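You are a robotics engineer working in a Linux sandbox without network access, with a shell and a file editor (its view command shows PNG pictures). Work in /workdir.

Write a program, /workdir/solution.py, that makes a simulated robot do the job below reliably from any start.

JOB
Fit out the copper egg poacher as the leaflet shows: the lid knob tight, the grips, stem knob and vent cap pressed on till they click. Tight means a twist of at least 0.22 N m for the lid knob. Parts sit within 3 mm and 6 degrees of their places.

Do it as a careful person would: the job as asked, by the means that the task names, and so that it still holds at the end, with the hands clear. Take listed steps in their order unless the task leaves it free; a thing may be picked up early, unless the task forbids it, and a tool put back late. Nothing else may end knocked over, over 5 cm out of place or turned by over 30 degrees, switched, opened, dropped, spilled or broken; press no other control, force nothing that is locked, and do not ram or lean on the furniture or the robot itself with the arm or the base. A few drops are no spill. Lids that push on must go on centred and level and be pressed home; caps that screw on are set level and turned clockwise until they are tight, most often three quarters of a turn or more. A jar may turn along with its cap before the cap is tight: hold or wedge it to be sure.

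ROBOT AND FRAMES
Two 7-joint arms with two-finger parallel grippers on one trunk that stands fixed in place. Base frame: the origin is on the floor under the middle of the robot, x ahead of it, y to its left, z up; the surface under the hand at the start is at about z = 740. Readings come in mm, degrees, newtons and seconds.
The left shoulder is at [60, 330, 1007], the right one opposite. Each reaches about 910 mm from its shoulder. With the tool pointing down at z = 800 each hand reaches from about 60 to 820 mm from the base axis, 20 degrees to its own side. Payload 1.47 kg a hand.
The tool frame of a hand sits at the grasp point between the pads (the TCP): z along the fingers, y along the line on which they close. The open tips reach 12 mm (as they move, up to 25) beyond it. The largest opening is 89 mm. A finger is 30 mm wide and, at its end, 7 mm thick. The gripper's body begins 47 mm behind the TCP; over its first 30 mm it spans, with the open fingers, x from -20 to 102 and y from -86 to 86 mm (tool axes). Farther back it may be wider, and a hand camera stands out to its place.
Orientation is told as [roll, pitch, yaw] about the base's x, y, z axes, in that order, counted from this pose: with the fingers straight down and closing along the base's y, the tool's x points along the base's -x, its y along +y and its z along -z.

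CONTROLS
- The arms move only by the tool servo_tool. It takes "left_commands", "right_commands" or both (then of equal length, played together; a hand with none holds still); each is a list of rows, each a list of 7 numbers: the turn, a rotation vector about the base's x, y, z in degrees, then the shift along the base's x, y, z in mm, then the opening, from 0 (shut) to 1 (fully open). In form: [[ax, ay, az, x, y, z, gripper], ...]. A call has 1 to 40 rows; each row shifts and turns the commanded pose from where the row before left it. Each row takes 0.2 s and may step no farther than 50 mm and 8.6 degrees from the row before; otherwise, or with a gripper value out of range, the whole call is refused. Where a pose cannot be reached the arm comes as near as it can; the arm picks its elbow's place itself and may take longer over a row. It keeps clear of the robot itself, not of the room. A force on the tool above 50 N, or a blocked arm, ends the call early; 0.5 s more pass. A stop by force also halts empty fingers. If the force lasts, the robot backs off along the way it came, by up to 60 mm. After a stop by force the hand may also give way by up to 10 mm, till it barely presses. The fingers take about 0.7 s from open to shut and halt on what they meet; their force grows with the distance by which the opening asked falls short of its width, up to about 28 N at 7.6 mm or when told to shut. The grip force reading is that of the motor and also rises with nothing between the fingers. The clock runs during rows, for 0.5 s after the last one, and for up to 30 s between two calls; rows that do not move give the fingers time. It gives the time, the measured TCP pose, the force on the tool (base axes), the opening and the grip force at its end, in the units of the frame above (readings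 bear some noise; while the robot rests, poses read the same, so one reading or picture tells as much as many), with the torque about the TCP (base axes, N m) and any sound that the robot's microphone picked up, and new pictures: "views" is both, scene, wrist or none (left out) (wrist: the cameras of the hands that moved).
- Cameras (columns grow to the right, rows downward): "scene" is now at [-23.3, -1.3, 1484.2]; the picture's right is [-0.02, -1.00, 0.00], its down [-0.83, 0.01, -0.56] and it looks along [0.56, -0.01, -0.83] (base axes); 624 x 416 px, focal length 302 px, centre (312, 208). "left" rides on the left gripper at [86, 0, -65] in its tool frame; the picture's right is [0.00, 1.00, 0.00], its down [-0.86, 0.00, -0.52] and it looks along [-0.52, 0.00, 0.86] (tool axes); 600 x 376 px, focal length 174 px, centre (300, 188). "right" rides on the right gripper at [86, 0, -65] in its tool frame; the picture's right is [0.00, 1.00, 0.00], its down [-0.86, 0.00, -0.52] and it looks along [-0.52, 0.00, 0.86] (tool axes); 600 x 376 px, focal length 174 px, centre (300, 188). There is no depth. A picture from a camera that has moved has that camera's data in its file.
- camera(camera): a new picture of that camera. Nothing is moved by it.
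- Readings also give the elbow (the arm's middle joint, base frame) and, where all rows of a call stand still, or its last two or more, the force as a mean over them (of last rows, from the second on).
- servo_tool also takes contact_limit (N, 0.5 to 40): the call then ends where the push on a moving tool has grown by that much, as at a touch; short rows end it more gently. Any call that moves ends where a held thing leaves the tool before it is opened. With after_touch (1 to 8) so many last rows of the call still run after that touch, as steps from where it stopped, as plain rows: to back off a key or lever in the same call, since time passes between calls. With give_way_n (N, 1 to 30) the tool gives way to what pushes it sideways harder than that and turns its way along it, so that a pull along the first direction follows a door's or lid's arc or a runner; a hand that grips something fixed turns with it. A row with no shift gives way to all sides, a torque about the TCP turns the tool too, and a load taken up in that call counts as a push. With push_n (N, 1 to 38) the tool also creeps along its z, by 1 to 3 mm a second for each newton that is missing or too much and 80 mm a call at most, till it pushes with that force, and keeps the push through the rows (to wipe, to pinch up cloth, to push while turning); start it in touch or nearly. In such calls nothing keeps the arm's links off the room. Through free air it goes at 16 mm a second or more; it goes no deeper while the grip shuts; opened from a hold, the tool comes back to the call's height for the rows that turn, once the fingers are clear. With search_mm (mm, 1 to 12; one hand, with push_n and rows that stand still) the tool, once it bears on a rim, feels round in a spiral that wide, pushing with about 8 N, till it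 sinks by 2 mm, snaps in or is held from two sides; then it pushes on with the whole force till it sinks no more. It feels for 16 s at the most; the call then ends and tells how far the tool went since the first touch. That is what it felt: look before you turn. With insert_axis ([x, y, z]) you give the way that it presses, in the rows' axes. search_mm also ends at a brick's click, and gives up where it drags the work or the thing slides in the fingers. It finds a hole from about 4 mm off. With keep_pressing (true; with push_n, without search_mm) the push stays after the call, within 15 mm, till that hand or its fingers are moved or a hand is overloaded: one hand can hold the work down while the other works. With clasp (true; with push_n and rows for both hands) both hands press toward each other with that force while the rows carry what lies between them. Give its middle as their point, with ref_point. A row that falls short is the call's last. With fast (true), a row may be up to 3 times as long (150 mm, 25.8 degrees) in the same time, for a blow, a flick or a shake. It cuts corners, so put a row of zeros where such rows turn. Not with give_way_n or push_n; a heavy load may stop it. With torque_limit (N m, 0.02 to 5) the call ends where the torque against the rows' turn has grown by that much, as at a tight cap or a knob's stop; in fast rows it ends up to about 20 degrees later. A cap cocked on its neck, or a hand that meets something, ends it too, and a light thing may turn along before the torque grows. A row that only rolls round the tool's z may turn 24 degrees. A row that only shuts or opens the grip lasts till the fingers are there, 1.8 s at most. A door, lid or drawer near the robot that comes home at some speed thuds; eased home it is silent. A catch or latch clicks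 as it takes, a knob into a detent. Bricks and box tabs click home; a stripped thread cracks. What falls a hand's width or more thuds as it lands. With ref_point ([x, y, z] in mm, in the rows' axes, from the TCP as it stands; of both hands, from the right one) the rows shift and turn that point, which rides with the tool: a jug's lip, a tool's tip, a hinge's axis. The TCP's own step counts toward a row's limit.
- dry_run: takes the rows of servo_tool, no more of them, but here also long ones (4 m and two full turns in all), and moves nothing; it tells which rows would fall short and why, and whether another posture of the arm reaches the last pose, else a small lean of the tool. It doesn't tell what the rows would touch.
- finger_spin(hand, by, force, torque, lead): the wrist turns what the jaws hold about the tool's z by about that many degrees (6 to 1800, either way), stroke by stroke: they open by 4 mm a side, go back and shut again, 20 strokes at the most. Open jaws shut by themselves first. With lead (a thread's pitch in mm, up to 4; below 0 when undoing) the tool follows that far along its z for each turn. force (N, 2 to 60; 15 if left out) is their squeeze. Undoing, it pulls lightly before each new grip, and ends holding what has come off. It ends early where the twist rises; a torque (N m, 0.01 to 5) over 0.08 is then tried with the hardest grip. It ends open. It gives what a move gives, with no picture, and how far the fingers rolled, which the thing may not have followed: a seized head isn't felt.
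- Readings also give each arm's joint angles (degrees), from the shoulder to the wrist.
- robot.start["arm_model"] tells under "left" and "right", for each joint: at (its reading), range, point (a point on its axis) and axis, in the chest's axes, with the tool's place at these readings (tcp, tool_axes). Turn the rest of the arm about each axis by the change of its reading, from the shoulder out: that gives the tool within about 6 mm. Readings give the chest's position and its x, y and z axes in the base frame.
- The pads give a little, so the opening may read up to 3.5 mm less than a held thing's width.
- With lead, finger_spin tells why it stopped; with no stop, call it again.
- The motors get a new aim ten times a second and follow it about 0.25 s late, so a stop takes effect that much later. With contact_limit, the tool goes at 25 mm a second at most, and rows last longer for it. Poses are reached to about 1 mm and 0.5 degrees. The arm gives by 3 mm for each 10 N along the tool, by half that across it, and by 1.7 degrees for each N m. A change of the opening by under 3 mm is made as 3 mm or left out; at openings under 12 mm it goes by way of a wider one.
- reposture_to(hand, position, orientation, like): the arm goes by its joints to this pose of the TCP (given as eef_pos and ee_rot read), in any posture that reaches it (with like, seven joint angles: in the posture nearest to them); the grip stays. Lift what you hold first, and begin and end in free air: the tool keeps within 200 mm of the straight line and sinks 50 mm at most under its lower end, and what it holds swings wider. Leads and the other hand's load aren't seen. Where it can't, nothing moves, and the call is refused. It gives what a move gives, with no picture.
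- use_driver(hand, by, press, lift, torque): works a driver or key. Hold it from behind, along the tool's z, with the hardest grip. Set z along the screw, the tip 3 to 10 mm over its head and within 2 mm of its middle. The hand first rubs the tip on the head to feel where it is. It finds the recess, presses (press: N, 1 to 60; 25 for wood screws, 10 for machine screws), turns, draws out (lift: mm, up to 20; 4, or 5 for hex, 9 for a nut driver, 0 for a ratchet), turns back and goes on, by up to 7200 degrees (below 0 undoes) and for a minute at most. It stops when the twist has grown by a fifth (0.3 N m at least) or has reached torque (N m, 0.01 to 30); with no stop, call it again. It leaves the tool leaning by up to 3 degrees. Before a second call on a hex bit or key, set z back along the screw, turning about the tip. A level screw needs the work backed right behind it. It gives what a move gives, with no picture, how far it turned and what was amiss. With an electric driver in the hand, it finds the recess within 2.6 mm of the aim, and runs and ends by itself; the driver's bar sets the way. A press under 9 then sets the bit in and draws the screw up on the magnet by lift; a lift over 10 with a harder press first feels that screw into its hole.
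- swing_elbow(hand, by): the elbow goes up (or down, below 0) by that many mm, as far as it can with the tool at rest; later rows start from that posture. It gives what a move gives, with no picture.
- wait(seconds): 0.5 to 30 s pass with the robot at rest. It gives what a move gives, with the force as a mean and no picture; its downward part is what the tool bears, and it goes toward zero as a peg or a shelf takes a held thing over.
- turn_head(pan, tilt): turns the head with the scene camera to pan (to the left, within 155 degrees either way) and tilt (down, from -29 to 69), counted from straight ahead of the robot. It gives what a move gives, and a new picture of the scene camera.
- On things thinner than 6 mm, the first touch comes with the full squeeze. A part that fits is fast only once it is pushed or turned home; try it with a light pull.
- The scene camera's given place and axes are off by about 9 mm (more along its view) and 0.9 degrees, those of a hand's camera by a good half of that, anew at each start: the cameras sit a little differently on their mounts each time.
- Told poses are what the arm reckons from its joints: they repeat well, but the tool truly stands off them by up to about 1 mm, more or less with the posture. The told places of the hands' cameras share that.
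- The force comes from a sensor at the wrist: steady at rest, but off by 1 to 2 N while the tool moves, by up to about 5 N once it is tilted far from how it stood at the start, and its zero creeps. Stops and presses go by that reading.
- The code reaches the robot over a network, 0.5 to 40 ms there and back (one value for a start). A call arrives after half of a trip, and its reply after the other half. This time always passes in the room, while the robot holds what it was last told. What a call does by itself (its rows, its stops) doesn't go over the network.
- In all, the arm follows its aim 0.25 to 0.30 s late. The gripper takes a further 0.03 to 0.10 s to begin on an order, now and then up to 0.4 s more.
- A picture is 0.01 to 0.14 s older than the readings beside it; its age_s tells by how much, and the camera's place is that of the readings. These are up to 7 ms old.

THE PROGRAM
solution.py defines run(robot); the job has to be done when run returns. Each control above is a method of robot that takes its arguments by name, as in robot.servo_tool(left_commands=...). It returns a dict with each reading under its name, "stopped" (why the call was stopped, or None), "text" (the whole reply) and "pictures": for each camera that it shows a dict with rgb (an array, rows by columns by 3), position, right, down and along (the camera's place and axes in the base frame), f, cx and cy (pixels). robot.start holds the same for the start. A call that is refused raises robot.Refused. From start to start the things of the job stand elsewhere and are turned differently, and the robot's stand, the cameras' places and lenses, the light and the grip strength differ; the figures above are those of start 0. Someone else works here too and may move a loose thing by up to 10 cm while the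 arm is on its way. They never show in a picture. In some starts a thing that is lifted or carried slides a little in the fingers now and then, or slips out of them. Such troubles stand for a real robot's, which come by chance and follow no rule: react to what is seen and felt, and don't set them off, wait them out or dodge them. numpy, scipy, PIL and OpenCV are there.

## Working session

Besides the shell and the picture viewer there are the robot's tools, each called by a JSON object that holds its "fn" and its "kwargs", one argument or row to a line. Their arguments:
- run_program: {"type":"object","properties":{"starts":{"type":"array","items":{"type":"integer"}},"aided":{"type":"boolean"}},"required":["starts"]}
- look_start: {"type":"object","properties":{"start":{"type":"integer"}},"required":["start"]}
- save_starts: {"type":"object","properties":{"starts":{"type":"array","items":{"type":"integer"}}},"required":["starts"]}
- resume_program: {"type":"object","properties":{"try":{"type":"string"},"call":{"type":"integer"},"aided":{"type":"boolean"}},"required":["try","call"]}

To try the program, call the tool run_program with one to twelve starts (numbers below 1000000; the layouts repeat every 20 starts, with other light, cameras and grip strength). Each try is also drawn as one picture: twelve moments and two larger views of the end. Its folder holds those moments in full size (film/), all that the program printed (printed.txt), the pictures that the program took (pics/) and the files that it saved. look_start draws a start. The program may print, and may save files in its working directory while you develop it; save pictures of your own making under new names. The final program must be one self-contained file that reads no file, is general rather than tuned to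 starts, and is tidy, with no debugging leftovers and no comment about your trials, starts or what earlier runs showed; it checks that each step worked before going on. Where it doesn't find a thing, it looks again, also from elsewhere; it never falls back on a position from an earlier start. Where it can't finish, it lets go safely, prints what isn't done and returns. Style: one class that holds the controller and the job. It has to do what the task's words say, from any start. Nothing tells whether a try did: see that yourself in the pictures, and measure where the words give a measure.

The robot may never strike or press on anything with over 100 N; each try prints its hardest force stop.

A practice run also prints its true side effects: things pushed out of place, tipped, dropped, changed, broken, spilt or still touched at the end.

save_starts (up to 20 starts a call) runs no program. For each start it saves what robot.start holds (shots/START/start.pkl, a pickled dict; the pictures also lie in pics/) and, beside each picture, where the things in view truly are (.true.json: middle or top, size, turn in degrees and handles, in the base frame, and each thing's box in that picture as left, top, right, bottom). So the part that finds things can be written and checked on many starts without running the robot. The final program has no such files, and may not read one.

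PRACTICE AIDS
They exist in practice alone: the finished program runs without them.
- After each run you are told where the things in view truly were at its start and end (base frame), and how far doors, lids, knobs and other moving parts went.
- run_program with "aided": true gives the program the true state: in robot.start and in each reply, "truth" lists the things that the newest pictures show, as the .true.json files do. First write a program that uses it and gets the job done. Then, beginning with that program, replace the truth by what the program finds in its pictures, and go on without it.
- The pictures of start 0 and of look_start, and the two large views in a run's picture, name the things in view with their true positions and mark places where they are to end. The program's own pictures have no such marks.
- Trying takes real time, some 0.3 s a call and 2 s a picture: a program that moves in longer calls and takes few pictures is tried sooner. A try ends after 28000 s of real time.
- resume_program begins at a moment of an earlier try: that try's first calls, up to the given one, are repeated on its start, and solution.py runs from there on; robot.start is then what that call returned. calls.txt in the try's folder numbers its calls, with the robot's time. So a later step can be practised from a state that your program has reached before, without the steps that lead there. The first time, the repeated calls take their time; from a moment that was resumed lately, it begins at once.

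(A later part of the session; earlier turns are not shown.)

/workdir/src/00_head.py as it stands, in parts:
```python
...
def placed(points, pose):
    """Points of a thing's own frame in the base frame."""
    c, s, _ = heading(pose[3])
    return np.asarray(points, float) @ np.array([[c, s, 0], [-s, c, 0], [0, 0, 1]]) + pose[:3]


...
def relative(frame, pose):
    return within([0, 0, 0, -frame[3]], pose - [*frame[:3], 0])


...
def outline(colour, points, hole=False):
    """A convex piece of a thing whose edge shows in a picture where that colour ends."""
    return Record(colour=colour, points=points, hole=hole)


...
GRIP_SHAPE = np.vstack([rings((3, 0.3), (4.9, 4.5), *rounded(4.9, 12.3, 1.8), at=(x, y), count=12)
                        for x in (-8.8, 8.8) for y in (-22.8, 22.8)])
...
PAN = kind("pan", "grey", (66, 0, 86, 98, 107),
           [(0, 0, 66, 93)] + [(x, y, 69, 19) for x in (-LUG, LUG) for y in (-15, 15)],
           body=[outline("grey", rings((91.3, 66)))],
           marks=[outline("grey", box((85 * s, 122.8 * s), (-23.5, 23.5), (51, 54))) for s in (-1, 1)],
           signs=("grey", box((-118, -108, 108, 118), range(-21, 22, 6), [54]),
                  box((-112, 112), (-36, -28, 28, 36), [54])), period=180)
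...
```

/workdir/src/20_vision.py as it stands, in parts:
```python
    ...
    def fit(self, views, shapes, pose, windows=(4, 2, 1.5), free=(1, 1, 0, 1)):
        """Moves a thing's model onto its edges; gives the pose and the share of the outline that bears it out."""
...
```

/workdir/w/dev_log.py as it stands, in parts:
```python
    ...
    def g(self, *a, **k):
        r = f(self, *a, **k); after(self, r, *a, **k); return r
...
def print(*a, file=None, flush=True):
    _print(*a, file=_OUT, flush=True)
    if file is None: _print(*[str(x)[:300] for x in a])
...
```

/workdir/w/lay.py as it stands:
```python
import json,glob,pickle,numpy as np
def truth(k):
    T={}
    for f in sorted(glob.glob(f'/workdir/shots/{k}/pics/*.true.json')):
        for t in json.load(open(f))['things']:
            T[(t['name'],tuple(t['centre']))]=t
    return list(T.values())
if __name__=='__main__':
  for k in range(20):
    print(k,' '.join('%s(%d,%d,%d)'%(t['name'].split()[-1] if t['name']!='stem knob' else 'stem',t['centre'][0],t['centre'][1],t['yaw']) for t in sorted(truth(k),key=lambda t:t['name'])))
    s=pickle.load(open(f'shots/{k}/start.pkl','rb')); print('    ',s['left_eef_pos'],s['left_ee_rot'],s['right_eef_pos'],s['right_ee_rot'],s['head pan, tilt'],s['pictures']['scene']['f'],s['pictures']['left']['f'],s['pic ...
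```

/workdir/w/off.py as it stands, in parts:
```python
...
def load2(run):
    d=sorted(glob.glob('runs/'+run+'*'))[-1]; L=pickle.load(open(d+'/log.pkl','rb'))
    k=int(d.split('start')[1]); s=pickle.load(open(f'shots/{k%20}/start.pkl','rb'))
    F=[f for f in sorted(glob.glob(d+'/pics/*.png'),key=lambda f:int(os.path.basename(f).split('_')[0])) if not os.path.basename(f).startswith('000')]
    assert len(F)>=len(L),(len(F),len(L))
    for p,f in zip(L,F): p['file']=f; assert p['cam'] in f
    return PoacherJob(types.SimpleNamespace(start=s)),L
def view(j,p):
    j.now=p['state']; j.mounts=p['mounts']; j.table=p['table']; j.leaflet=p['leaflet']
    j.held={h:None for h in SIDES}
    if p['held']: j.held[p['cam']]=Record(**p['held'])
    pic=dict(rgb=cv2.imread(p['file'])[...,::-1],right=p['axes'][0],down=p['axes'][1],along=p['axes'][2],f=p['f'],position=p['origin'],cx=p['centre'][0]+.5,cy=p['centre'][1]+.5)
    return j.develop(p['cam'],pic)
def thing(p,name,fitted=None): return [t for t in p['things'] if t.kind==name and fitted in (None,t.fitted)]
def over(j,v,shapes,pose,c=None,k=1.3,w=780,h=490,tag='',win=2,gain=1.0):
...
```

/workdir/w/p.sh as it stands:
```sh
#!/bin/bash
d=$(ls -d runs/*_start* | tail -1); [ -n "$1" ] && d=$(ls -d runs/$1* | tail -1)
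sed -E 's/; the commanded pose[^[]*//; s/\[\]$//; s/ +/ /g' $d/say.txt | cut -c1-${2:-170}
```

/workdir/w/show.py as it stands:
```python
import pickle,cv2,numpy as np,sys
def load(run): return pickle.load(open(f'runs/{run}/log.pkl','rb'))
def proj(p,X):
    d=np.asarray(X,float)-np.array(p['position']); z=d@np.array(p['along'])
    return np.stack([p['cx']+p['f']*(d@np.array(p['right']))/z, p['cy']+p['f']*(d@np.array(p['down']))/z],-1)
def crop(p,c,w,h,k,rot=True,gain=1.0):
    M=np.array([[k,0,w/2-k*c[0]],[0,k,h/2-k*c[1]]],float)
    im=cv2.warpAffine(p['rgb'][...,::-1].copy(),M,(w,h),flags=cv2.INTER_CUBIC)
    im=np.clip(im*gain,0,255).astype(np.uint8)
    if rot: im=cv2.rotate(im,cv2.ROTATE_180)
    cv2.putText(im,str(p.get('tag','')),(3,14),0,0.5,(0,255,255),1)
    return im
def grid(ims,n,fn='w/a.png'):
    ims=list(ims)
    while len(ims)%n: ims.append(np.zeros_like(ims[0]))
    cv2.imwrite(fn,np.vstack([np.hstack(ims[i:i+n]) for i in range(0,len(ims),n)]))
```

{"fn": "run_program", "kwargs": {
  "starts": [0,1,2,3,4,5,6,7,8,9],
  "aided": true
}}

```text
start 0: the program ran to its end; ended at 983 s after 474 calls; force stops 0; side effects: none; picture: runs/035_start0/film.png
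truly, at the start (base frame, mm): copper pan middle [486.0, -44.0, 773.0], turned -90.0 degrees; cup rack middle [617.0, 385.0, 752.0], turned 114.0 degrees; egg cup middle [386.0, 163.0, 761.0], turned 164.0 degrees; egg cup middle [457.0, 321.0, 761.0], turned -9.0 degrees; egg cup middle [347.0, 315.0, 761.0], turned -47.0 degrees; egg cup middle [548.0, 138.0, 761.0], turned -40.0 degrees; copper lid middle [522.0, -398.0, 762.0], turned -100.0 degrees; brass knob collar middle [522.0, -232.0, 744.0], turned -102.0 degrees; side grip middle [297.0, -28.0, 747.0], turned -169.0 degrees; side grip middle [341.0, -160.0, 747.0], turned 143.0 degrees; stem knob middle [366.0, -5.0, 747.0], turned -38.0 degrees; lid knob middle [357.0, -334.0, 753.0], turned -94.0 degrees; vent cap middle [451.0, -214.0, 747.0], turned 8.0 degrees; leaflet middle [720.0, -20.0, 873.0], turned -94.0 degrees
truly, at the end (base frame, mm): copper pan middle [486.0, -44.0, 773.0], turned -90.0 degrees; cup rack middle [487.0, -45.0, 794.0], turned 90.0 degrees; egg cup middle [453.0, -11.0, 782.0], turned 135.0 degrees; egg cup middle [522.0, -78.0, 782.0], turned -53.0 degrees; egg cup middle [453.0, -80.0, 782.0], turned -134.0 degrees; egg cup middle [521.0, -11.0, 782.0], turned 45.0 degrees; copper lid middle [488.0, -45.0, 822.0], turned -89.0 degrees; brass knob collar middle [487.0, -45.0, 828.0], turned -71.0 degrees; side grip middle [485.0, 68.0, 802.0], turned -89.0 degrees; side grip middle [486.0, -156.0, 802.0], turned 89.0 degrees; stem knob middle [487.0, -45.0, 805.0], turned -39.0 degrees; lid knob middle [488.0, -45.0, 846.0], turned -79.0 degrees; vent cap middle [488.0, -87.0, 831.0], turned 37.0 degrees
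setback: the egg cup doesn't go in
cpu 75

start 1: the program ran to its end; ended at 358 s after 165 calls; force stops 0; side effects: pan grip1 is still touched; picture: runs/035_start1/film.png
truly, at the start (base frame, mm): copper pan middle [565.0, -20.0, 773.0], turned -90.0 degrees; cup rack middle [637.0, 255.0, 752.0], turned -73.0 degrees; egg cup middle [397.0, 173.0, 761.0], turned -19.0 degrees; egg cup middle [405.0, 290.0, 761.0], turned 7.0 degrees; egg cup middle [560.0, 487.0, 761.0], turned 110.0 degrees; egg cup middle [489.0, 159.0, 761.0], turned 77.0 degrees; copper lid middle [551.0, -304.0, 762.0], turned -94.0 degrees; brass knob collar middle [378.0, -245.0, 744.0], turned 5.0 degrees; side grip middle [392.0, 42.0, 747.0], turned -43.0 degrees; side grip middle [707.0, 47.0, 747.0], turned -148.0 degrees; stem knob middle [587.0, 386.0, 747.0], turned -85.0 degrees; lid knob middle [402.0, -367.0, 753.0], turned -140.0 degrees; vent cap middle [402.0, -105.0, 747.0], turned 154.0 degrees
truly, at the end (base frame, mm): copper pan middle [564.0, -20.0, 773.0], turned -89.0 degrees; cup rack middle [637.0, 255.0, 752.0], turned -73.0 degrees; egg cup middle [397.0, 173.0, 761.0], turned -19.0 degrees; egg cup middle [405.0, 290.0, 761.0], turned 7.0 degrees; egg cup middle [560.0, 487.0, 761.0], turned 110.0 degrees; egg cup middle [489.0, 159.0, 761.0], turned 77.0 degrees; copper lid middle [551.0, -304.0, 762.0], turned -94.0 degrees; brass knob collar middle [378.0, -245.0, 744.0], turned 5.0 degrees; side grip middle [567.0, -132.0, 802.0], turned -90.0 degrees; side grip middle [560.0, 94.0, 821.0], turned -89.0 degrees; lid knob middle [402.0, -367.0, 753.0], turned -140.0 degrees; leaflet middle [860.0, -12.0, 873.0], turned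 -91.0 degrees
setback: the left hand missed the side grip
setback: the side grip isn't where it was
setback: the poacher isn't where it was
setback: the poacher isn't where it was
setback: the poacher isn't where it was
Traceback (most recent call last):
  File "solution.py", line 1355, in fit_part
    seat = self.lower_in(hand, task, plan)
  File "solution.py", line 1423, in g
    r = f(self, *a, **k); after(self, r, *a, **k); return r
  File "solution.py", line 1282, in lower_in
    raise RuntimeError("the poache
cpu 53

start 2: the program ran to its end; ended at 830 s after 369 calls; force stops 0; side effects: none; picture: runs/035_start2/film.png
truly, at the start (base frame, mm): copper pan middle [464.0, 161.0, 773.0], turned -172.0 degrees; cup rack middle [443.0, 402.0, 752.0], turned -43.0 degrees; egg cup middle [273.0, 352.0, 761.0], turned -7.0 degrees; egg cup middle [243.0, 596.0, 761.0], turned -11.0 degrees; egg cup middle [487.0, 574.0, 761.0], turned 124.0 degrees; egg cup middle [259.0, 434.0, 761.0], turned 177.0 degrees; copper lid middle [484.0, -169.0, 762.0], turned -91.0 degrees; brass knob collar middle [305.0, -155.0, 744.0], turned -53.0 degrees; side grip middle [255.0, 171.0, 747.0], turned 115.0 degrees; side grip middle [318.0, -33.0, 747.0], turned 73.0 degrees; stem knob middle [319.0, 549.0, 747.0], turned 62.0 degrees; lid knob middle [289.0, -266.0, 753.0], turned -157.0 degrees; vent cap middle [217.0, -203.0, 747.0], turned -28.0 degrees; leaflet middle [744.0, 179.0, 873.0], turned -96.0 degrees
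truly, at the end (base frame, mm): copper pan middle [466.0, 166.0, 773.0], turned -180.0 degrees; copper lid middle [467.0, 165.0, 822.0], turned 179.0 degrees; brass knob collar middle [467.0, 165.0, 828.0], turned -74.0 degrees; side grip middle [578.0, 167.0, 802.0], turned -179.0 degrees; side grip middle [354.0, 166.0, 802.0], turned 180.0 degrees; lid knob middle [467.0, 165.0, 846.0], turned -144.0 degrees; vent cap middle [425.0, 166.0, 831.0], turned 30.0 degrees; stitched buffing mop middle [380.0, -640.0, 1111.0], turned -150.0 degrees
cpu 71

start 3: the program ran to its end; ended at 318 s after 149 calls; force stops 0; side effects: pan grip1 is still touched; picture: runs/035_start3/film.png
truly, at the start (base frame, mm): copper pan middle [475.0, 31.0, 773.0], turned -169.0 degrees; cup rack middle [531.0, 399.0, 752.0], turned 78.0 degrees; egg cup middle [490.0, 555.0, 761.0], turned -37.0 degrees; egg cup middle [309.0, 297.0, 761.0], turned 13.0 degrees; egg cup middle [291.0, 403.0, 761.0], turned 97.0 degrees; egg cup middle [384.0, 212.0, 761.0], turned 23.0 degrees; copper lid middle [495.0, -298.0, 762.0], turned 50.0 degrees; brass knob collar middle [316.0, -270.0, 744.0], turned 96.0 degrees; side grip middle [295.0, 84.0, 747.0], turned -28.0 degrees; side grip middle [285.0, -12.0, 747.0], turned -173.0 degrees; stem knob middle [376.0, 324.0, 747.0], turned 152.0 degrees; lid knob middle [298.0, -349.0, 753.0], turned -95.0 degrees; vent cap middle [588.0, -141.0, 747.0], turned 58.0 degrees
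truly, at the end (base frame, mm): copper pan middle [475.0, 31.0, 773.0], turned -169.0 degrees; cup rack middle [531.0, 399.0, 752.0], turned 78.0 degrees; egg cup middle [490.0, 555.0, 761.0], turned -37.0 degrees; egg cup middle [309.0, 297.0, 761.0], turned 13.0 degrees; egg cup middle [291.0, 403.0, 761.0], turned 97.0 degrees; egg cup middle [384.0, 212.0, 761.0], turned 23.0 degrees; copper lid middle [495.0, -298.0, 762.0], turned 50.0 degrees; brass knob collar middle [316.0, -270.0, 744.0], turned 96.0 degrees; side grip middle [295.0, 84.0, 747.0], turned -28.0 degrees; side grip middle [365.0, 9.0, 822.0], turned -170.0 degrees; stem knob middle [376.0, 324.0, 747.0], turned 152.0 degrees; lid knob middle [298.0, -349.0, 753.0], turned -95.0 degrees; vent cap middle [588.0, -141.0, 747.0], turned 58.0 degrees; leaflet middle [785.0, 95.0, 873.0], turned -90.0 degrees
setback: the poacher isn't where it was
setback: the poacher isn't where it was
setback: the poacher isn't where it was
setback: the poacher isn't where it was
setback: the poacher isn't where it was
Traceback (most recent call last):
  File "solution.py", line 1355, in fit_part
    seat = self.lower_in(hand, task, plan)
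  File "solution.py", line 1423, in g
    r = f(self, *a, **k); after(self, r, *a, **k); return r
  File "solution.py", line 1282, in lower_in
    raise RuntimeError("the poache
cpu 50

start 4: the program ran to its end; ended at 403 s after 179 calls; force stops 0; side effects: pan grip0 is still touched; picture: runs/035_start4/film.png
truly, at the start (base frame, mm): copper pan middle [438.0, 90.0, 773.0], turned -83.0 degrees; cup rack middle [504.0, 347.0, 752.0], turned 78.0 degrees; egg cup middle [260.0, 481.0, 761.0], turned -19.0 degrees; egg cup middle [250.0, 394.0, 761.0], turned -7.0 degrees; egg cup middle [305.0, 578.0, 761.0], turned 100.0 degrees; egg cup middle [354.0, 333.0, 761.0], turned 104.0 degrees; copper lid middle [468.0, -185.0, 762.0], turned 157.0 degrees; brass knob collar middle [289.0, -150.0, 744.0], turned -89.0 degrees; side grip middle [252.0, 257.0, 747.0], turned -164.0 degrees; side grip middle [272.0, 154.0, 747.0], turned 165.0 degrees; stem knob middle [321.0, 263.0, 747.0], turned 117.0 degrees; lid knob middle [317.0, -377.0, 753.0], turned 93.0 degrees; vent cap middle [224.0, -232.0, 747.0], turned 39.0 degrees; leaflet middle [727.0, 92.0, 873.0], turned -88.0 degrees
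truly, at the end (base frame, mm): copper pan middle [436.0, 90.0, 773.0], turned -84.0 degrees; cup rack middle [504.0, 347.0, 752.0], turned 78.0 degrees; egg cup middle [260.0, 481.0, 761.0], turned -19.0 degrees; egg cup middle [250.0, 394.0, 761.0], turned -7.0 degrees; egg cup middle [305.0, 578.0, 761.0], turned 100.0 degrees; egg cup middle [354.0, 333.0, 761.0], turned 104.0 degrees; copper lid middle [468.0, -185.0, 762.0], turned 157.0 degrees; brass knob collar middle [289.0, -150.0, 744.0], turned -89.0 degrees; side grip middle [447.0, -24.0, 821.0], turned 96.0 degrees; side grip middle [425.0, 201.0, 802.0], turned -83.0 degrees; stem knob middle [321.0, 263.0, 747.0], turned 117.0 degrees; lid knob middle [317.0, -377.0, 753.0], turned 93.0 degrees; vent cap middle [224.0, -232.0, 747.0], turned 39.0 degrees; leaflet middle [727.0, 92.0, 873.0], turned -88.0 degrees
setback: the poacher isn't where it was
setback: the poacher isn't where it was
setback: the poacher isn't where it was
setback: the poacher isn't where it was
setback: the poacher isn't where it was
Traceback (most recent call last):
  File "solution.py", line 1355, in fit_part
    seat = self.lower_in(hand, task, plan)
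  File "solution.py", line 1423, in g
    r = f(self, *a, **k); after(self, r, *a, **k); return r
  File "solution.py", line 1282, in lower_in
    raise RuntimeError("the poache
cpu 55

start 5: the program ran to its end; ended at 894 s after 426 calls; force stops 0; side effects: none; picture: runs/035_start5/film.png
truly, at the start (base frame, mm): copper pan middle [415.0, -70.0, 773.0], turned -90.0 degrees; cup rack middle [498.0, 192.0, 752.0], turned 22.0 degrees; egg cup middle [256.0, -44.0, 761.0], turned -72.0 degrees; egg cup middle [503.0, 381.0, 761.0], turned 89.0 degrees; egg cup middle [290.0, 401.0, 761.0], turned 76.0 degrees; egg cup middle [297.0, 189.0, 761.0], turned -18.0 degrees; copper lid middle [397.0, -391.0, 762.0], turned -4.0 degrees; brass knob collar middle [240.0, -260.0, 744.0], turned 78.0 degrees; side grip middle [574.0, -58.0, 747.0], turned -97.0 degrees; side grip middle [571.0, -195.0, 747.0], turned 43.0 degrees; stem knob middle [333.0, 258.0, 747.0], turned -3.0 degrees; lid knob middle [241.0, -443.0, 753.0], turned 115.0 degrees; vent cap middle [339.0, -267.0, 747.0], turned 177.0 degrees
truly, at the end (base frame, mm): copper pan middle [415.0, -69.0, 773.0], turned -90.0 degrees; copper lid middle [417.0, -68.0, 822.0], turned -90.0 degrees; brass knob collar middle [417.0, -68.0, 828.0], turned 107.0 degrees; side grip middle [414.0, 43.0, 802.0], turned -90.0 degrees; side grip middle [415.0, -181.0, 802.0], turned 90.0 degrees; lid knob middle [417.0, -68.0, 846.0], turned 159.0 degrees; vent cap middle [417.0, -110.0, 831.0], turned -154.0 degrees
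setback: the poacher isn't where it was
cpu 75

start 6: the program ran to its end; ended at 999 s after 467 calls; force stops 0; side effects: none; picture: runs/035_start6/film.png
truly, at the start (base frame, mm): copper pan middle [487.0, 40.0, 773.0], turned 84.0 degrees; cup rack middle [665.0, 324.0, 752.0], turned -178.0 degrees; egg cup middle [422.0, 279.0, 761.0], turned -145.0 degrees; egg cup middle [403.0, 374.0, 761.0], turned -65.0 degrees; egg cup middle [315.0, 306.0, 761.0], turned -1.0 degrees; egg cup middle [319.0, 173.0, 761.0], turned 120.0 degrees; copper lid middle [505.0, -270.0, 762.0], turned -10.0 degrees; brass knob collar middle [290.0, -225.0, 744.0], turned -129.0 degrees; side grip middle [331.0, 51.0, 747.0], turned 151.0 degrees; side grip middle [285.0, -112.0, 747.0], turned -60.0 degrees; stem knob middle [334.0, 463.0, 747.0], turned -106.0 degrees; lid knob middle [339.0, -319.0, 753.0], turned 54.0 degrees; vent cap middle [284.0, -442.0, 747.0], turned 107.0 degrees; leaflet middle [744.0, -67.0, 873.0], turned -90.0 degrees
truly, at the end (base frame, mm): copper pan middle [485.0, 41.0, 773.0], turned 83.0 degrees; copper lid middle [487.0, 42.0, 822.0], turned -100.0 degrees; brass knob collar middle [487.0, 41.0, 828.0], turned -125.0 degrees; side grip middle [500.0, 152.0, 802.0], turned -96.0 degrees; side grip middle [471.0, -70.0, 802.0], turned -98.0 degrees; lid knob middle [487.0, 42.0, 846.0], turned 89.0 degrees; vent cap middle [480.0, 0.0, 831.0], turned 180.0 degrees
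setback: the side grip has slid in the fingers
setback: the poacher isn't where it was
setback: the vent cap slipped out of the right hand
cpu 78

start 7: the program ran to its end; ended at 819 s after 381 calls; force stops 0; side effects: none; picture: runs/035_start7/film.png
truly, at the start (base frame, mm): copper pan middle [517.0, -90.0, 773.0], turned -90.0 degrees; cup rack middle [720.0, 253.0, 752.0], turned -94.0 degrees; egg cup middle [398.0, 162.0, 761.0], turned -11.0 degrees; egg cup middle [356.0, 9.0, 761.0], turned 86.0 degrees; egg cup middle [499.0, 444.0, 761.0], turned 128.0 degrees; egg cup middle [678.0, -38.0, 761.0], turned 5.0 degrees; copper lid middle [597.0, -362.0, 762.0], turned 91.0 degrees; brass knob collar middle [398.0, -453.0, 744.0], turned 112.0 degrees; side grip middle [538.0, 179.0, 747.0], turned -49.0 degrees; side grip middle [505.0, 94.0, 747.0], turned -120.0 degrees; stem knob middle [606.0, 102.0, 747.0], turned -43.0 degrees; lid knob middle [330.0, -291.0, 753.0], turned 174.0 degrees; vent cap middle [345.0, -381.0, 747.0], turned -166.0 degrees
truly, at the end (base frame, mm): copper pan middle [517.0, -90.0, 773.0], turned -89.0 degrees; cup rack middle [518.0, -90.0, 794.0], turned -90.0 degrees; egg cup middle [553.0, -124.0, 782.0], turned -44.0 degrees; egg cup middle [552.0, -56.0, 782.0], turned 45.0 degrees; egg cup middle [483.0, -56.0, 782.0], turned 135.0 degrees; egg cup middle [484.0, -124.0, 782.0], turned -136.0 degrees; copper lid middle [518.0, -90.0, 822.0], turned -93.0 degrees; brass knob collar middle [518.0, -90.0, 828.0], turned 168.0 degrees; side grip middle [516.0, 22.0, 802.0], turned -89.0 degrees; side grip middle [518.0, -202.0, 802.0], turned -91.0 degrees; stem knob middle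 [518.0, -90.0, 805.0], turned -43.0 degrees; lid knob middle [518.0, -90.0, 846.0], turned -179.0 degrees
cpu 77

start 8: the program ran to its end; ended at 500 s after 258 calls; force stops 0; side effects: none; picture: runs/035_start8/film.png
truly, at the start (base frame, mm): copper pan middle [410.0, -32.0, 773.0], turned -90.0 degrees; cup rack middle [510.0, 211.0, 752.0], turned -85.0 degrees; egg cup middle [330.0, 258.0, 761.0], turned -53.0 degrees; egg cup middle [441.0, 438.0, 761.0], turned -145.0 degrees; egg cup middle [313.0, 355.0, 761.0], turned -81.0 degrees; egg cup middle [260.0, 148.0, 761.0], turned 39.0 degrees; copper lid middle [525.0, -339.0, 762.0], turned 73.0 degrees; brass knob collar middle [249.0, 20.0, 744.0], turned -74.0 degrees; side grip middle [555.0, 7.0, 747.0], turned 94.0 degrees; side grip middle [240.0, -49.0, 747.0], turned -99.0 degrees; stem knob middle [221.0, 287.0, 747.0], turned -139.0 degrees; lid knob middle [341.0, -355.0, 753.0], turned -125.0 degrees; vent cap middle [277.0, -205.0, 747.0], turned -174.0 degrees; leaflet middle [734.0, 14.0, 873.0], turned -95.0 degrees
truly, at the end (base frame, mm): copper pan middle [410.0, -32.0, 773.0], turned -90.0 degrees; cup rack middle [510.0, 211.0, 752.0], turned -85.0 degrees; egg cup middle [330.0, 258.0, 761.0], turned -53.0 degrees; egg cup middle [441.0, 438.0, 761.0], turned -145.0 degrees; egg cup middle [313.0, 355.0, 761.0], turned -81.0 degrees; egg cup middle [260.0, 148.0, 761.0], turned 39.0 degrees; copper lid middle [525.0, -339.0, 762.0], turned 73.0 degrees; brass knob collar middle [249.0, 20.0, 744.0], turned -74.0 degrees; side grip middle [485.0, 66.0, 747.0], turned 114.0 degrees; side grip middle [410.0, -144.0, 802.0], turned -91.0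 degrees; stem knob middle [221.0, 287.0, 747.0], turned -139.0 degrees; lid knob middle [341.0, -355.0, 753.0], turned -125.0 degrees; vent cap middle [277.0, -205.0, 747.0], turned -174.0 degrees; stitched buffing mop middle [380.0, -790.0, 1111.0], turned -150.0 degrees
setback: the side grip slipped out of the right hand
setback: the poacher isn't where it was
setback: the poacher isn't where it was
setback: the side grip slipped out of the right hand
setback: no hand can get hold of the side grip
Traceback (most recent call last):
  File "solution.py", line 1497, in _fp2
    _say(j, '==', task.kind.name, 'call', _CALLS[0]); _keep(j); _fp(j, task)
                                                                ~~~^^^^^^^^^
  File "solution.py", line 1343, in fit_part
    self.shift(self.loose
cpu 69

start 9: the program ran to its end; ended at 1306 s after 649 calls; force stops 0; side effects: pan cup3 is still touched; picture: runs/035_start9/film.png
truly, at the start (base frame, mm): copper pan middle [720.0, 99.0, 773.0], turned 178.0 degrees; cup rack middle [710.0, 318.0, 752.0], turned -79.0 degrees; egg cup middle [501.0, 421.0, 761.0], turned 89.0 degrees; egg cup middle [524.0, 275.0, 761.0], turned 87.0 degrees; egg cup middle [501.0, 516.0, 761.0], turned -22.0 degrees; egg cup middle [519.0, 155.0, 761.0], turned 56.0 degrees; copper lid middle [715.0, -225.0, 762.0], turned 70.0 degrees; brass knob collar middle [476.0, -153.0, 744.0], turned 2.0 degrees; side grip middle [522.0, 73.0, 747.0], turned 85.0 degrees; side grip middle [509.0, -98.0, 747.0], turned 98.0 degrees; stem knob middle [740.0, 460.0, 747.0], turned -4.0 degrees; lid knob middle [550.0, -424.0, 753.0], turned -51.0 degrees; vent cap middle [565.0, -349.0, 747.0], turned -27.0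 degrees
truly, at the end (base frame, mm): copper pan middle [619.0, 20.0, 773.0], turned -92.0 degrees; cup rack middle [618.0, 19.0, 794.0], turned -93.0 degrees; egg cup middle [653.0, 50.0, 782.0], turned 27.0 degrees; egg cup middle [586.0, 55.0, 782.0], turned 132.0 degrees; egg cup middle [650.0, -18.0, 782.0], turned -51.0 degrees; egg cup middle [580.0, -12.0, 848.0], turned -132.0 degrees; copper lid middle [715.0, -225.0, 762.0], turned 70.0 degrees; brass knob collar middle [476.0, -153.0, 744.0], turned 2.0 degrees; side grip middle [614.0, -92.0, 802.0], turned 86.0 degrees; side grip middle [624.0, 132.0, 802.0], turned 88.0 degrees; stem knob middle [618.0, 19.0, 805.0], turned -38.0 degrees; lid knob middle [550.0, -424.0, 753.0], turned -51.0 degrees; vent cap middle [565.0, -349.0, 747.0], turned -27.0 degrees; leaflet middle [991.0, 60.0, 873.0], turned -95.0 degrees; stitched buffing mop middle [630.0, -690.0, 1111.0], turned -150.0 degrees
setback: the poacher isn't where it was
setback: the poacher isn't where it was
setback: the left hand missed the egg cup
setback: the egg cup isn't where it was
setback: the poacher isn't where it was
setback: the poacher isn't where it was
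setback: the egg cup doesn't go in
Traceback (most recent call last):
  File "solution.py", line 1355, in fit_part
    seat = self.lower_in(hand, task, plan)
  File "solution.py", line 1423, in g
    r = f(self, *a, **k); after(self, r, *a, **k); return r
  File "solution.py", line 1288, in lower_in
    raise RuntimeError(f"the {task
cpu 123
```

```bash
cd /workdir; for k in 0 1 2 3 4 5 6 7 8 9; do echo "--- $k"; w/p.sh 035_start$k 150 | grep -E "sits (egg|rack.*true \[|lid|stem|vent)|tighten" | grep -vE "sits rack" | sed -E 's/^ *[0-9]+ #[0-9]+ //; s/sits //' | tr '\n' '|' ; echo; done; for k in 0 1 2 3 4 5 6 7 8 9; do w/p.sh 035_start$k 150 | grep -E " slide " | awk '{printf "%s/%s/%s ", $4,$5,$NF}'; echo; done
```

```text
--- 0
stem knob [-0.6 -0. 2.2 0. ] 0.55 true [0. 0. 0. 0.5]|egg cup [ 0.2 -1.2 2.1 -6.3] 0.39 true [ 1.1 -0.9 0.4 -8. ]|egg cup [-0.4 -0.4 0.5 -1.7] 0.44 true [ 0.9 -0.1 0.4 0. ]|egg cup [ 0.4 -1.2 1.6 -1.9] 0.65 true [-0.3 -0.5 0.4 0. ]|egg cup [-0.5 -0.5 2.2 -0.3] 0.71 true [-0.7 -1.5 0.4 -1. ]|lid [-0.1 -0.1 -1.2 -0.9] 0.71 true [-1. -0. 0. 0.]|tighten True (-0.01, 15) [486.2 -44.4 866. ] y-6.1 F[-3.9 -0.9 14.6] T0.30 w33.6|lid knob [-0.3 0.4 -0.6 0. ] 0.58 true [0. 0. 0. 1.4]|vent cap [-1. -0.3 0.5 0. ] 0.86 true [-0. -0.7 -0.3 -0.1]|
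--- 1

--- 2
stem knob [ 1. -0.3 2.2 0. ] 0.55 true [0. 0. 0. 0.1]|egg cup [ 0.8 -0.4 2.1 0.8] 0.70 true [-0.1 -0.5 0.4 1. ]|egg cup [-0.2 -0.5 1.9 -1.4] 0.72 true [-0.1 -0.5 0.4 -1. ]|egg cup [-0.3 0.5 2.2 -0.4] 0.34 true [ 0.4 -1.1 0.4 0. ]|egg cup [ 0.3 -0.7 0.7 -1.4] 0.48 true [-0.5 0.1 0.4 -1. ]|lid [-0. -0. 0.6 -0.4] 0.95 true [ 1. -0.1 0. 1. ]|tighten True (0.01, 15) [466.6 164.8 868.2] y-0.1 F[-3.3 -0.6 15. ] T0.32 w33.5|lid knob [ 0.1 -0.3 0. 0. ] 0.56 true [ 0. 0. 0. -0.3]|vent cap [-0.1 -0.1 -0.1 0. ] 0.86 true [ 0. -0.3 -0.3 0. ]|
--- 3

--- 4

--- 5
stem knob [-0.7 -0. 1.2 0. ] 0.77 true [0. 0. 0. 0.1]|egg cup [-0.4 0.2 3.6 0.2] 0.31 true [-0.3 -0.5 0.4 -1. ]|egg cup [ 0.2 0.7 3.2 -9.1] 0.63 true [ 1.5 -0.3 0.4 -9. ]|egg cup [-0.9 0.3 2. -6.8] 0.24 true [ 0.3 -0.5 0.4 -7. ]|egg cup [-0.2 0.3 1.4 -6.7] 0.62 true [ 0.5 -0.7 0.4 -7. ]|lid [ 0. 0. -0.6 -0.1] 0.93 true [0. 0. 0. 2.]|tighten True (0.02, 15) [416.3 -67.3 865.4] y-10.6 F[-3.3 -2.8 16. ] T0.32 w33.2|lid knob [ 0.1 -0. -1. 0. ] 0.62 true [0. 0. 0. 0.3]|vent cap [-0.3 -0. -0.8 0. ] 0.84 true [ 0. 0. -0.3 -0.2]|
--- 6
stem knob [-0.6 -0.7 0.5 0. ] 0.55 true [0. 0. 0. 0.1]|egg cup [-1.1 -1.3 1. 0.5] 0.34 true [-0.5 -0.1 0.4 1. ]|egg cup [-0.2 0.5 2.4 -2.3] 0.36 true [ 0.3 1.1 0.4 -2. ]|egg cup [0.2 0.1 2.1 1.4] 0.72 true [-0.2 1.5 0.4 2. ]|egg cup [-1. -0. 2.4 -1.2] 0.71 true [0.9 0.6 0.4 0. ]|lid [-0. -0. -0.4 0.5] 0.95 true [ 0.1 -1. 0. 0. ]|tighten True (0.0, 15) [488. 41.4 866.8] y2.8 F[-2.2 -1.3 15. ] T0.32 w33.5|lid knob [ 0.1 -0.3 -0.8 0. ] 0.65 true [ 0. 0. 0. -0.4]|vent cap [ 0.1 -0.3 -0.5 0. ] 0.78 true [ 0.6 0.4 -0.3 -0.1]|
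--- 7
stem knob [ 1. -1.6 0.2 0. ] 0.92 true [0. 0. 0. 0.4]|egg cup [-0. -0. 1.7 2.9] 0.32 true [ 0.1 -0.9 0.4 1. ]|egg cup [-0.2 0.2 1.9 -0.3] 0.69 true [-0.1 1.1 0.4 0. ]|egg cup [ 0.4 -0.2 1.4 -0.5] 0.65 true [ 0.1 -0.1 0.4 -1. ]|egg cup [-0.6 -0.9 0.3 0.6] 0.35 true [-0.1 0.9 0.4 0. ]|lid [ 0.1 0. 0.8 -0. ] 0.96 true [ 0. 0. 0. -2.]|tighten True (0.03, 15) [517.5 -89.8 867.2] y-18.2 F[-5. -2.9 15.5] T0.33 w33.6|lid knob [-0.1 -0.1 -0.7 0. ] 0.68 true [ 0. 0. 0. -0.3]|vent cap [-0.3 -0.3 -0.5 0. ] 0.90 true [ 0. 0.2 -0.3 -0.4]|
--- 8

--- 9
stem knob [ 0.9 -0.3 -1.9 0. ] 0.67 true [0. 0. 0. 0.3]|egg cup [ 0.1 -1. 0.1 -15.5] 0.67 true [ -0.7 -0.9 0.4 -14. ]|egg cup [ 1. -0.3 -0.1 -3.4] 0.39 true [ 0.2 -0.2 0.4 -3. ]|egg cup [ 1. 0.6 -0.6 -0.6] 0.48 true [-0.1 -0.8 0.4 1. ]|
0.2/0.89/-0.0 0.5/0.87/0.9 0.2/0.59/1.3 1.8/0.23/-0.2 -0.5/0.45/-0.3 -0.5/0.65/0.2 -1.8/0.56/-0.9 -2.2/0.54/-0.2 -1.8/0.57/-0.3 -1.8/0.56/-0.6 -2.0/0.52/-0.2 -1.8/0.52/-0.5 -2.0/0.53/-0.3 -1.8/0.52/0.1 -1.8/0.51/-0.5 -1.2/0.51/-0.2 -1.5/0.52/-0.3 -1.8/0.50/-0.5 -1.8/0.50/0.3 0.8/0.37/3.5 1.0/0.29/3.7 0.2/0.83/0.8 0.5/0.58/-0.0 -0.2/0.91/0.2 -0.2/0.92/0.1 -0.5/0.92/-0.0 0.0/0.93/-0.0 -0.2/0.93/-0.6 -0.5/0.91/-0.5 -0.5/0.92/0.2 0.0/0.93/-0.0 -0.2/0.92/0.2 -0.2/0.93/-0.3 -1.5/0.62/-0.2 -1.5/0.58/0.5 
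0.0/0.80/0.3 0.5/0.76/0.7 0.8/0.65/0.3 0.2/0.74/0.1 
0.0/0.58/0.6 -0.5/0.78/0.3 0.0/0.66/0.6 -1.0/0.44/0.3 -0.2/0.56/0.3 0.0/0.44/-0.5 0.5/0.61/0.4 0.0/0.37/-0.4 -0.5/0.33/0.6 -0.5/0.65/0.4 0.0/0.87/-0.2 0.0/0.86/0.6 
0.2/0.83/0.3 0.0/0.87/0.3 0.2/0.84/0.1 0.0/0.83/0.2 -0.5/0.82/0.0 
-0.2/0.77/0.1 0.5/0.64/0.3 0.8/0.75/0.0 0.5/0.67/-0.1 0.8/0.75/-0.1 0.5/0.75/0.4 1.0/0.70/-0.2 
-0.2/0.79/-0.4 0.5/0.37/-0.5 0.5/0.64/-0.5 0.2/0.65/-0.0 0.5/0.64/-0.0 0.2/0.67/0.2 0.2/0.67/-0.0 0.0/0.66/-0.1 0.2/0.65/-0.5 0.2/0.64/0.1 0.5/0.67/1.2 -0.2/0.42/0.3 0.0/0.46/0.5 -0.2/0.59/0.8 -0.5/0.53/-0.1 -0.8/0.53/-0.1 2.0/0.38/3.5 -0.5/0.77/0.0 -1.2/0.72/0.4 -0.5/0.62/-0.0 -0.5/0.80/-0.2 
3.8/0.70/3.9 0.2/0.82/0.0 0.0/0.76/-0.2 0.5/0.80/0.1 0.2/0.79/0.2 0.0/0.77/0.2 0.2/0.76/-0.1 0.5/0.80/0.2 0.0/0.77/0.1 0.5/0.80/0.1 2.2/0.64/2.9 1.5/0.80/2.9 0.0/0.63/0.2 -0.8/0.34/0.2 -0.2/0.73/-0.3 -0.2/0.73/0.7 -0.5/0.73/0.4 0.0/0.73/0.3 -0.2/0.74/0.9 -0.5/0.74/0.6 0.0/0.75/0.8 0.0/0.66/0.6 0.8/0.71/0.7 0.2/0.73/0.4 -0.2/0.64/0.1 0.0/0.64/0.6 -0.5/0.86/0.6 0.0/0.88/-0.1 -1.2/0.63/-0.2 
0.2/0.76/-0.3 0.0/0.56/0.1 -0.2/0.69/0.2 -0.8/0.50/-0.5 0.0/0.59/-0.2 -0.5/0.68/-0.1 -0.2/0.30/-0.2 -0.5/0.67/0.5 -0.2/0.78/0.0 -0.5/0.63/-0.3 0.0/0.76/0.5 0.0/0.82/0.1 
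-0.2/0.77/-0.6 3.0/0.84/2.9 -0.5/0.71/-0.2 
0.2/0.78/-0.3 0.5/0.75/0.3 0.5/0.76/-0.4 0.2/0.77/0.2 0.8/0.77/0.5 0.2/0.76/-0.5 0.8/0.76/0.0 0.2/0.77/0.0 0.0/0.65/0.2 -1.0/0.36/-0.2 -0.8/0.41/0.2 -1.5/0.59/-0.5 -1.5/0.59/-0.4 -1.5/0.55/-0.4 -1.5/0.56/0.1 -1.2/0.54/-0.2 -1.2/0.54/-0.2 -1.5/0.52/0.4 -1.5/0.55/0.4 -1.0/0.55/0.4 0.5/0.77/-0.1 0.0/0.74/-0.0 0.5/0.72/-0.0 -0.8/0.55/0.4 -1.5/0.63/-0.1 -1.8/0.57/0.4 -1.8/0.52/-0.1 -1.5/0.58/0.0 -2.0/0.56/-0.8 -1.5/0.59/-0.5 -1.8/0.53/-0.4 -1.8/0.59/-0.2 -2.0/0.53/-0.2 -1.8/0.55/0.0 -1.8/0.53/-0.2 -1.8/0.57/-0.6 -1.8/0.54/0.3 
```

```bash
cd /workdir; export OMP_NUM_THREADS=1 OPENBLAS_NUM_THREADS=1; w/p.sh 035_start3 150 | head -12; w/p.sh 035_start4 150 | sed -n 9,20p; python3 - <<'E'
exec(open('w/off.py').read())
ims=[]
for run,ks in (('035_start3',[None]),('035_start4',[None]),('035_start1',[None]),('035_start5',[None])):
    j,L=load2(run)
    idx=[i for i,p in enumerate(L) if p['held'] and p['held']['kind']=='side grip' and p['state'][p['cam']+'_eef_pos'][2]>800]
    i=idx[-1] if run!='035_start5' else idx[0]
    p=L[i]; v=view(j,p); pan=thing(p,'pan')[0]
    gs=[g for g in thing(p,'side grip',True)]
    shapes=PAN.body+[outline('black',placed(GRIP_SHAPE,relative(pan.pose,g.pose))) for g in gs]+[m for m in PAN.marks if all(m.points[0,0]*relative(pan.pose,g.pose)[0]<0 for g in gs)]
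    pose,sc=j.fit([v],shapes,pan.pose,(5,2,1.5)); print(run,i,pose-pan.pose,sc)
    ims.append(over(j,v,shapes,pan.pose,k=1.05,w=630,h=394,tag=run))
grid(ims,2)
E
```

```text
 64 #15 survey side(296,83,152) rack(531,399,78) stem(376,324,0) side(285,-12,7) egg(384,211,21) egg(309,297,7) egg(291,403,98) collar(316,-270,3) pan
 64 #15 == side grip call 33
 81 #17 poacher [473.47 29.91 740. 10.9 ] d [-0.99 -0.15 0. 0.06] 0.49
 102 #20 took side grip left [284.16 -12.89 740. 6.96] yaw 7 pitch 0 off [ 0.25 -0. 24.6 ] w 56.0
 104 #21 slide 0.2 0.83 err [-0.02 0.24 1.3 ] true 0.3
setback: the poacher isn't where it was
 104 #21 == recover call 49 None
 114 #21 set down [290. -70. 740. 6.96]
 126 #23 poacher [474.45 29.98 740. 10.82] d [ 0.98 0.07 0. -0.08] 0.74
 126 #23 == side grip call 58
 137 #25 poacher [473.7 29.17 740. 10.45] d [-0.76 -0.8 0. -0.37] 0.58
 156 #28 took side grip right [290.79 -70.24 740. 6.88] yaw 7 pitch 0 off [-0.03 0. 24.9 ] w 56.0
 128 #23 sits side grip [0. 0. 0.6 1.3] 0.67 true [ 0.5 -0.7 0. 1. ]
 128 #23 == side grip call 59
 137 #25 poacher [436.17 88.33 740. 95.67] d [ 0.02 -2.83 0. -0.04] 0.58
 158 #28 took side grip right [251.23 256.63 740. 16.11] yaw 196 pitch 0 off [-0.5 0. 24.7] w 56.2
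 162 #29 slide 0.5 0.64 err [-0.09 -0.18 1.3 ] true 0.3
setback: the poacher isn't where it was
 162 #29 == recover call 75 None
 173 #29 set down [230. 260. 740. 376.11]
 183 #31 poacher [436.18 90.56 740. 95.8 ] d [0.01 2.23 0. 0.13] 0.72
 183 #31 == side grip call 84
 195 #33 poacher [436.31 88.09 740. 95.69] d [ 0.13 -2.47 0. -0.12] 0.54
 218 #36 took side grip right [229.54 259.86 740. 16.11] yaw 196 pitch 0 off [ 0.02 0. 24.4 ] w 56.2
035_start3 52 [ 2.92 -6.31  0.   -2.72] 0.7959183673469388
035_start4 61 [-2.35  2.15  0.    1.11] 0.7307692307692307
035_start1 56 [ 2.44 -3.42  0.    0.49] 1.0
035_start5 20 [ 3.23  1.75  0.   -1.26] 0.6666666666666666
```

View /workdir/w/a.png

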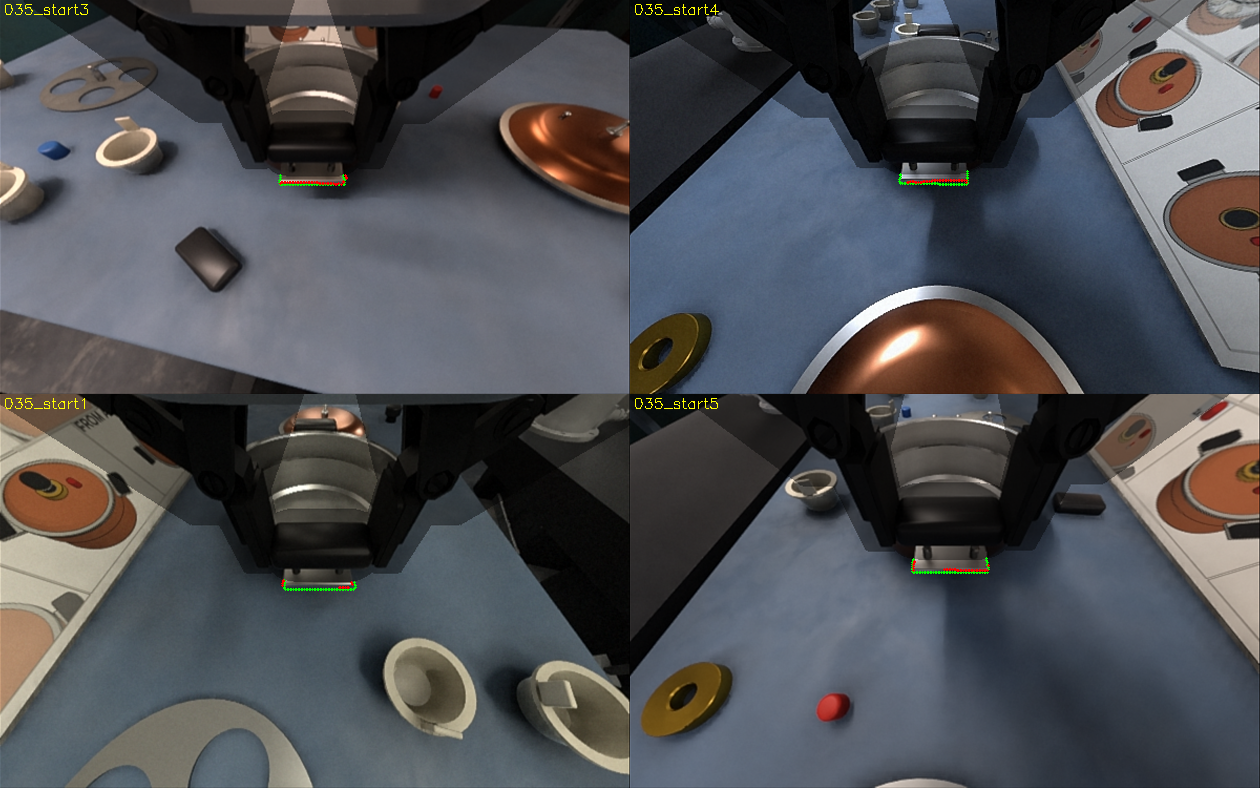

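```bash
cd /workdir; for k in 0 2 5 6 7 8 9; do echo -n "$k: "; w/p.sh 035_start$k 150 | awk '/ took /{n=0; name=$4 substr($5,1,1) "-" substr($0,index($0," [")-4,1)} / slide /{n++} / in \[/{printf "%s:%d ", name, n} /setback/{printf "%s:X%d ", name, n}'; echo; done; w/p.sh 035_start0 170 | awk '/== egg/{c++} c==1' | head -30; w/p.sh 035_start9 170 | awk '/== egg/{c++} c==1' | head -24
```

```text
0: sideg-l:1 sideg-i:1 rackl-l:1 stemk-l:1 eggc-l:1 eggc-l:1 eggc-l:X13 eggc-l:1 eggc-l:1 lidr-i:1 collarr-i:1 lidk-i:10 ventc-i:2 
2: sideg-l:1 sideg-l:1 rackl-l:1 stemk-l:1 eggc-l:1 eggc-l:1 eggc-l:1 eggc-l:1 lidl-l:1 collarr-i:1 lidk-i:1 ventc-l:1 
5: sideg-i:X1 sideg-i:1 sideg-l:8 rackl-l:1 stemk-l:2 eggc-l:1 eggc-l:1 eggc-l:1 eggc-i:1 lidr-i:1 collarl-l:1 lidk-i:1 ventc-i:1 
6: sideg-i:X1 sideg-i:9 sideg-i:X1 sideg-l:1 rackl-l:1 stemk-l:1 eggc-l:7 eggc-l:1 eggc-l:1 eggc-l:1 lidr-i:1 collarr-i:1 lidk-i:2 ventc-i:X0 ventc-i:1 
7: sideg-l:1 sideg-i:1 rackl-l:1 stemk-i:1 eggc-l:1 eggc-i:1 eggc-i:1 eggc-l:1 lidr-i:1 collarr-i:1 lidk-i:1 ventc-i:1 
8: sideg-i:1 sideg-i:X0 sideg-i:X1 sideg-i:X1 sideg-i:X0 sideg-i:X0 
9: sideg-l:X0 sideg-l:X0 sideg-i:2 sideg-l:6 rackl-l:1 stemk-l:2 eggc-l:9 eggc-l:X9 eggc-l:X9 eggc-l:X1 eggc-l:X1 eggc-l:1 eggc-l:1 eggc-l:X13 
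 275 #47 == egg cup call 131
 283 #49 poacher [486.29 -44.04 740. 89.9 ] d [ 0.47 0.01 0. -0.08] 0.83
 283 #49 sits rack [0. 0. 0. 0.] 0.88 true [ 0.2 -1.1 0. -0.5]
 301 #52 took egg cup left [456.39 321.21 740. 351.41] yaw 531 pitch 0 off [-0.36 -0. 39.8 ] w 55.7
 305 #53 slide -0.5 0.45 err [-0.43 -0.16 -0.9 ] true -0.3
 310 #53 in [0.27 0.24 7.2 ] F [ 0.6 0. -0.1] j3 15
 320 #55 poacher [486.12 -44.21 740. 89.83] d [-0.17 -0.17 0. -0.06] 0.85
 320 #55 sits egg cup [ 0.2 -1.2 2.1 -6.3] 0.39 true [ 1.1 -0.9 0.4 -8. ]
 776 #149 == egg cup call 403
 784 #151 poacher [618.59 20.04 740. -92.96] d [ 0.12 -0.43 0. -0.45] 0.49
 784 #151 sits rack [0. 0. 0. 0.] 0.84 true [-0.7 0.1 0. -1.3]
 803 #154 took egg cup left [500.86 420.86 740. 88.77] yaw 269 pitch 0 off [ 0.07 0. 40. ] w 55.9
 807 #155 slide -1.5 0.59 err [-0.18 -0.25 -1.1 ] true -0.5
 815 #156 slide -1.5 0.59 err [0.09 0.55 0. ] true -0.4
 822 #157 slide -1.5 0.55 err [-0.44 0.33 0. ] true -0.4
 830 #158 slide -1.5 0.56 err [0.52 0.61 0.5 ] true 0.1
 838 #159 slide -1.2 0.54 err [ 0.33 -0.02 0.2 ] true -0.2
 846 #160 slide -1.2 0.54 err [-0.34 0.24 0.2 ] true -0.2
 854 #161 slide -1.5 0.52 err [ 0.48 0.74 -0.2 ] true 0.4
 861 #162 slide -1.5 0.55 err [ 0.32 -0.22 0.8 ] true 0.4
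 869 #163 slide -1.0 0.55 err [-0.08 -0.5 0.8 ] true 0.4
 875 #163 in [0.52 0.01 7.9 ] F [ 2. -0.8 1.9] j3 -0
 886 #165 poacher [618.83 20.33 740. -92.92] d [0.24 0.3 0. 0.04] 0.50
 886 #165 sits egg cup [ 0.1 -1. 0.1 -15.5] 0.67 true [ -0.7 -0.9 0.4 -14. ]
```

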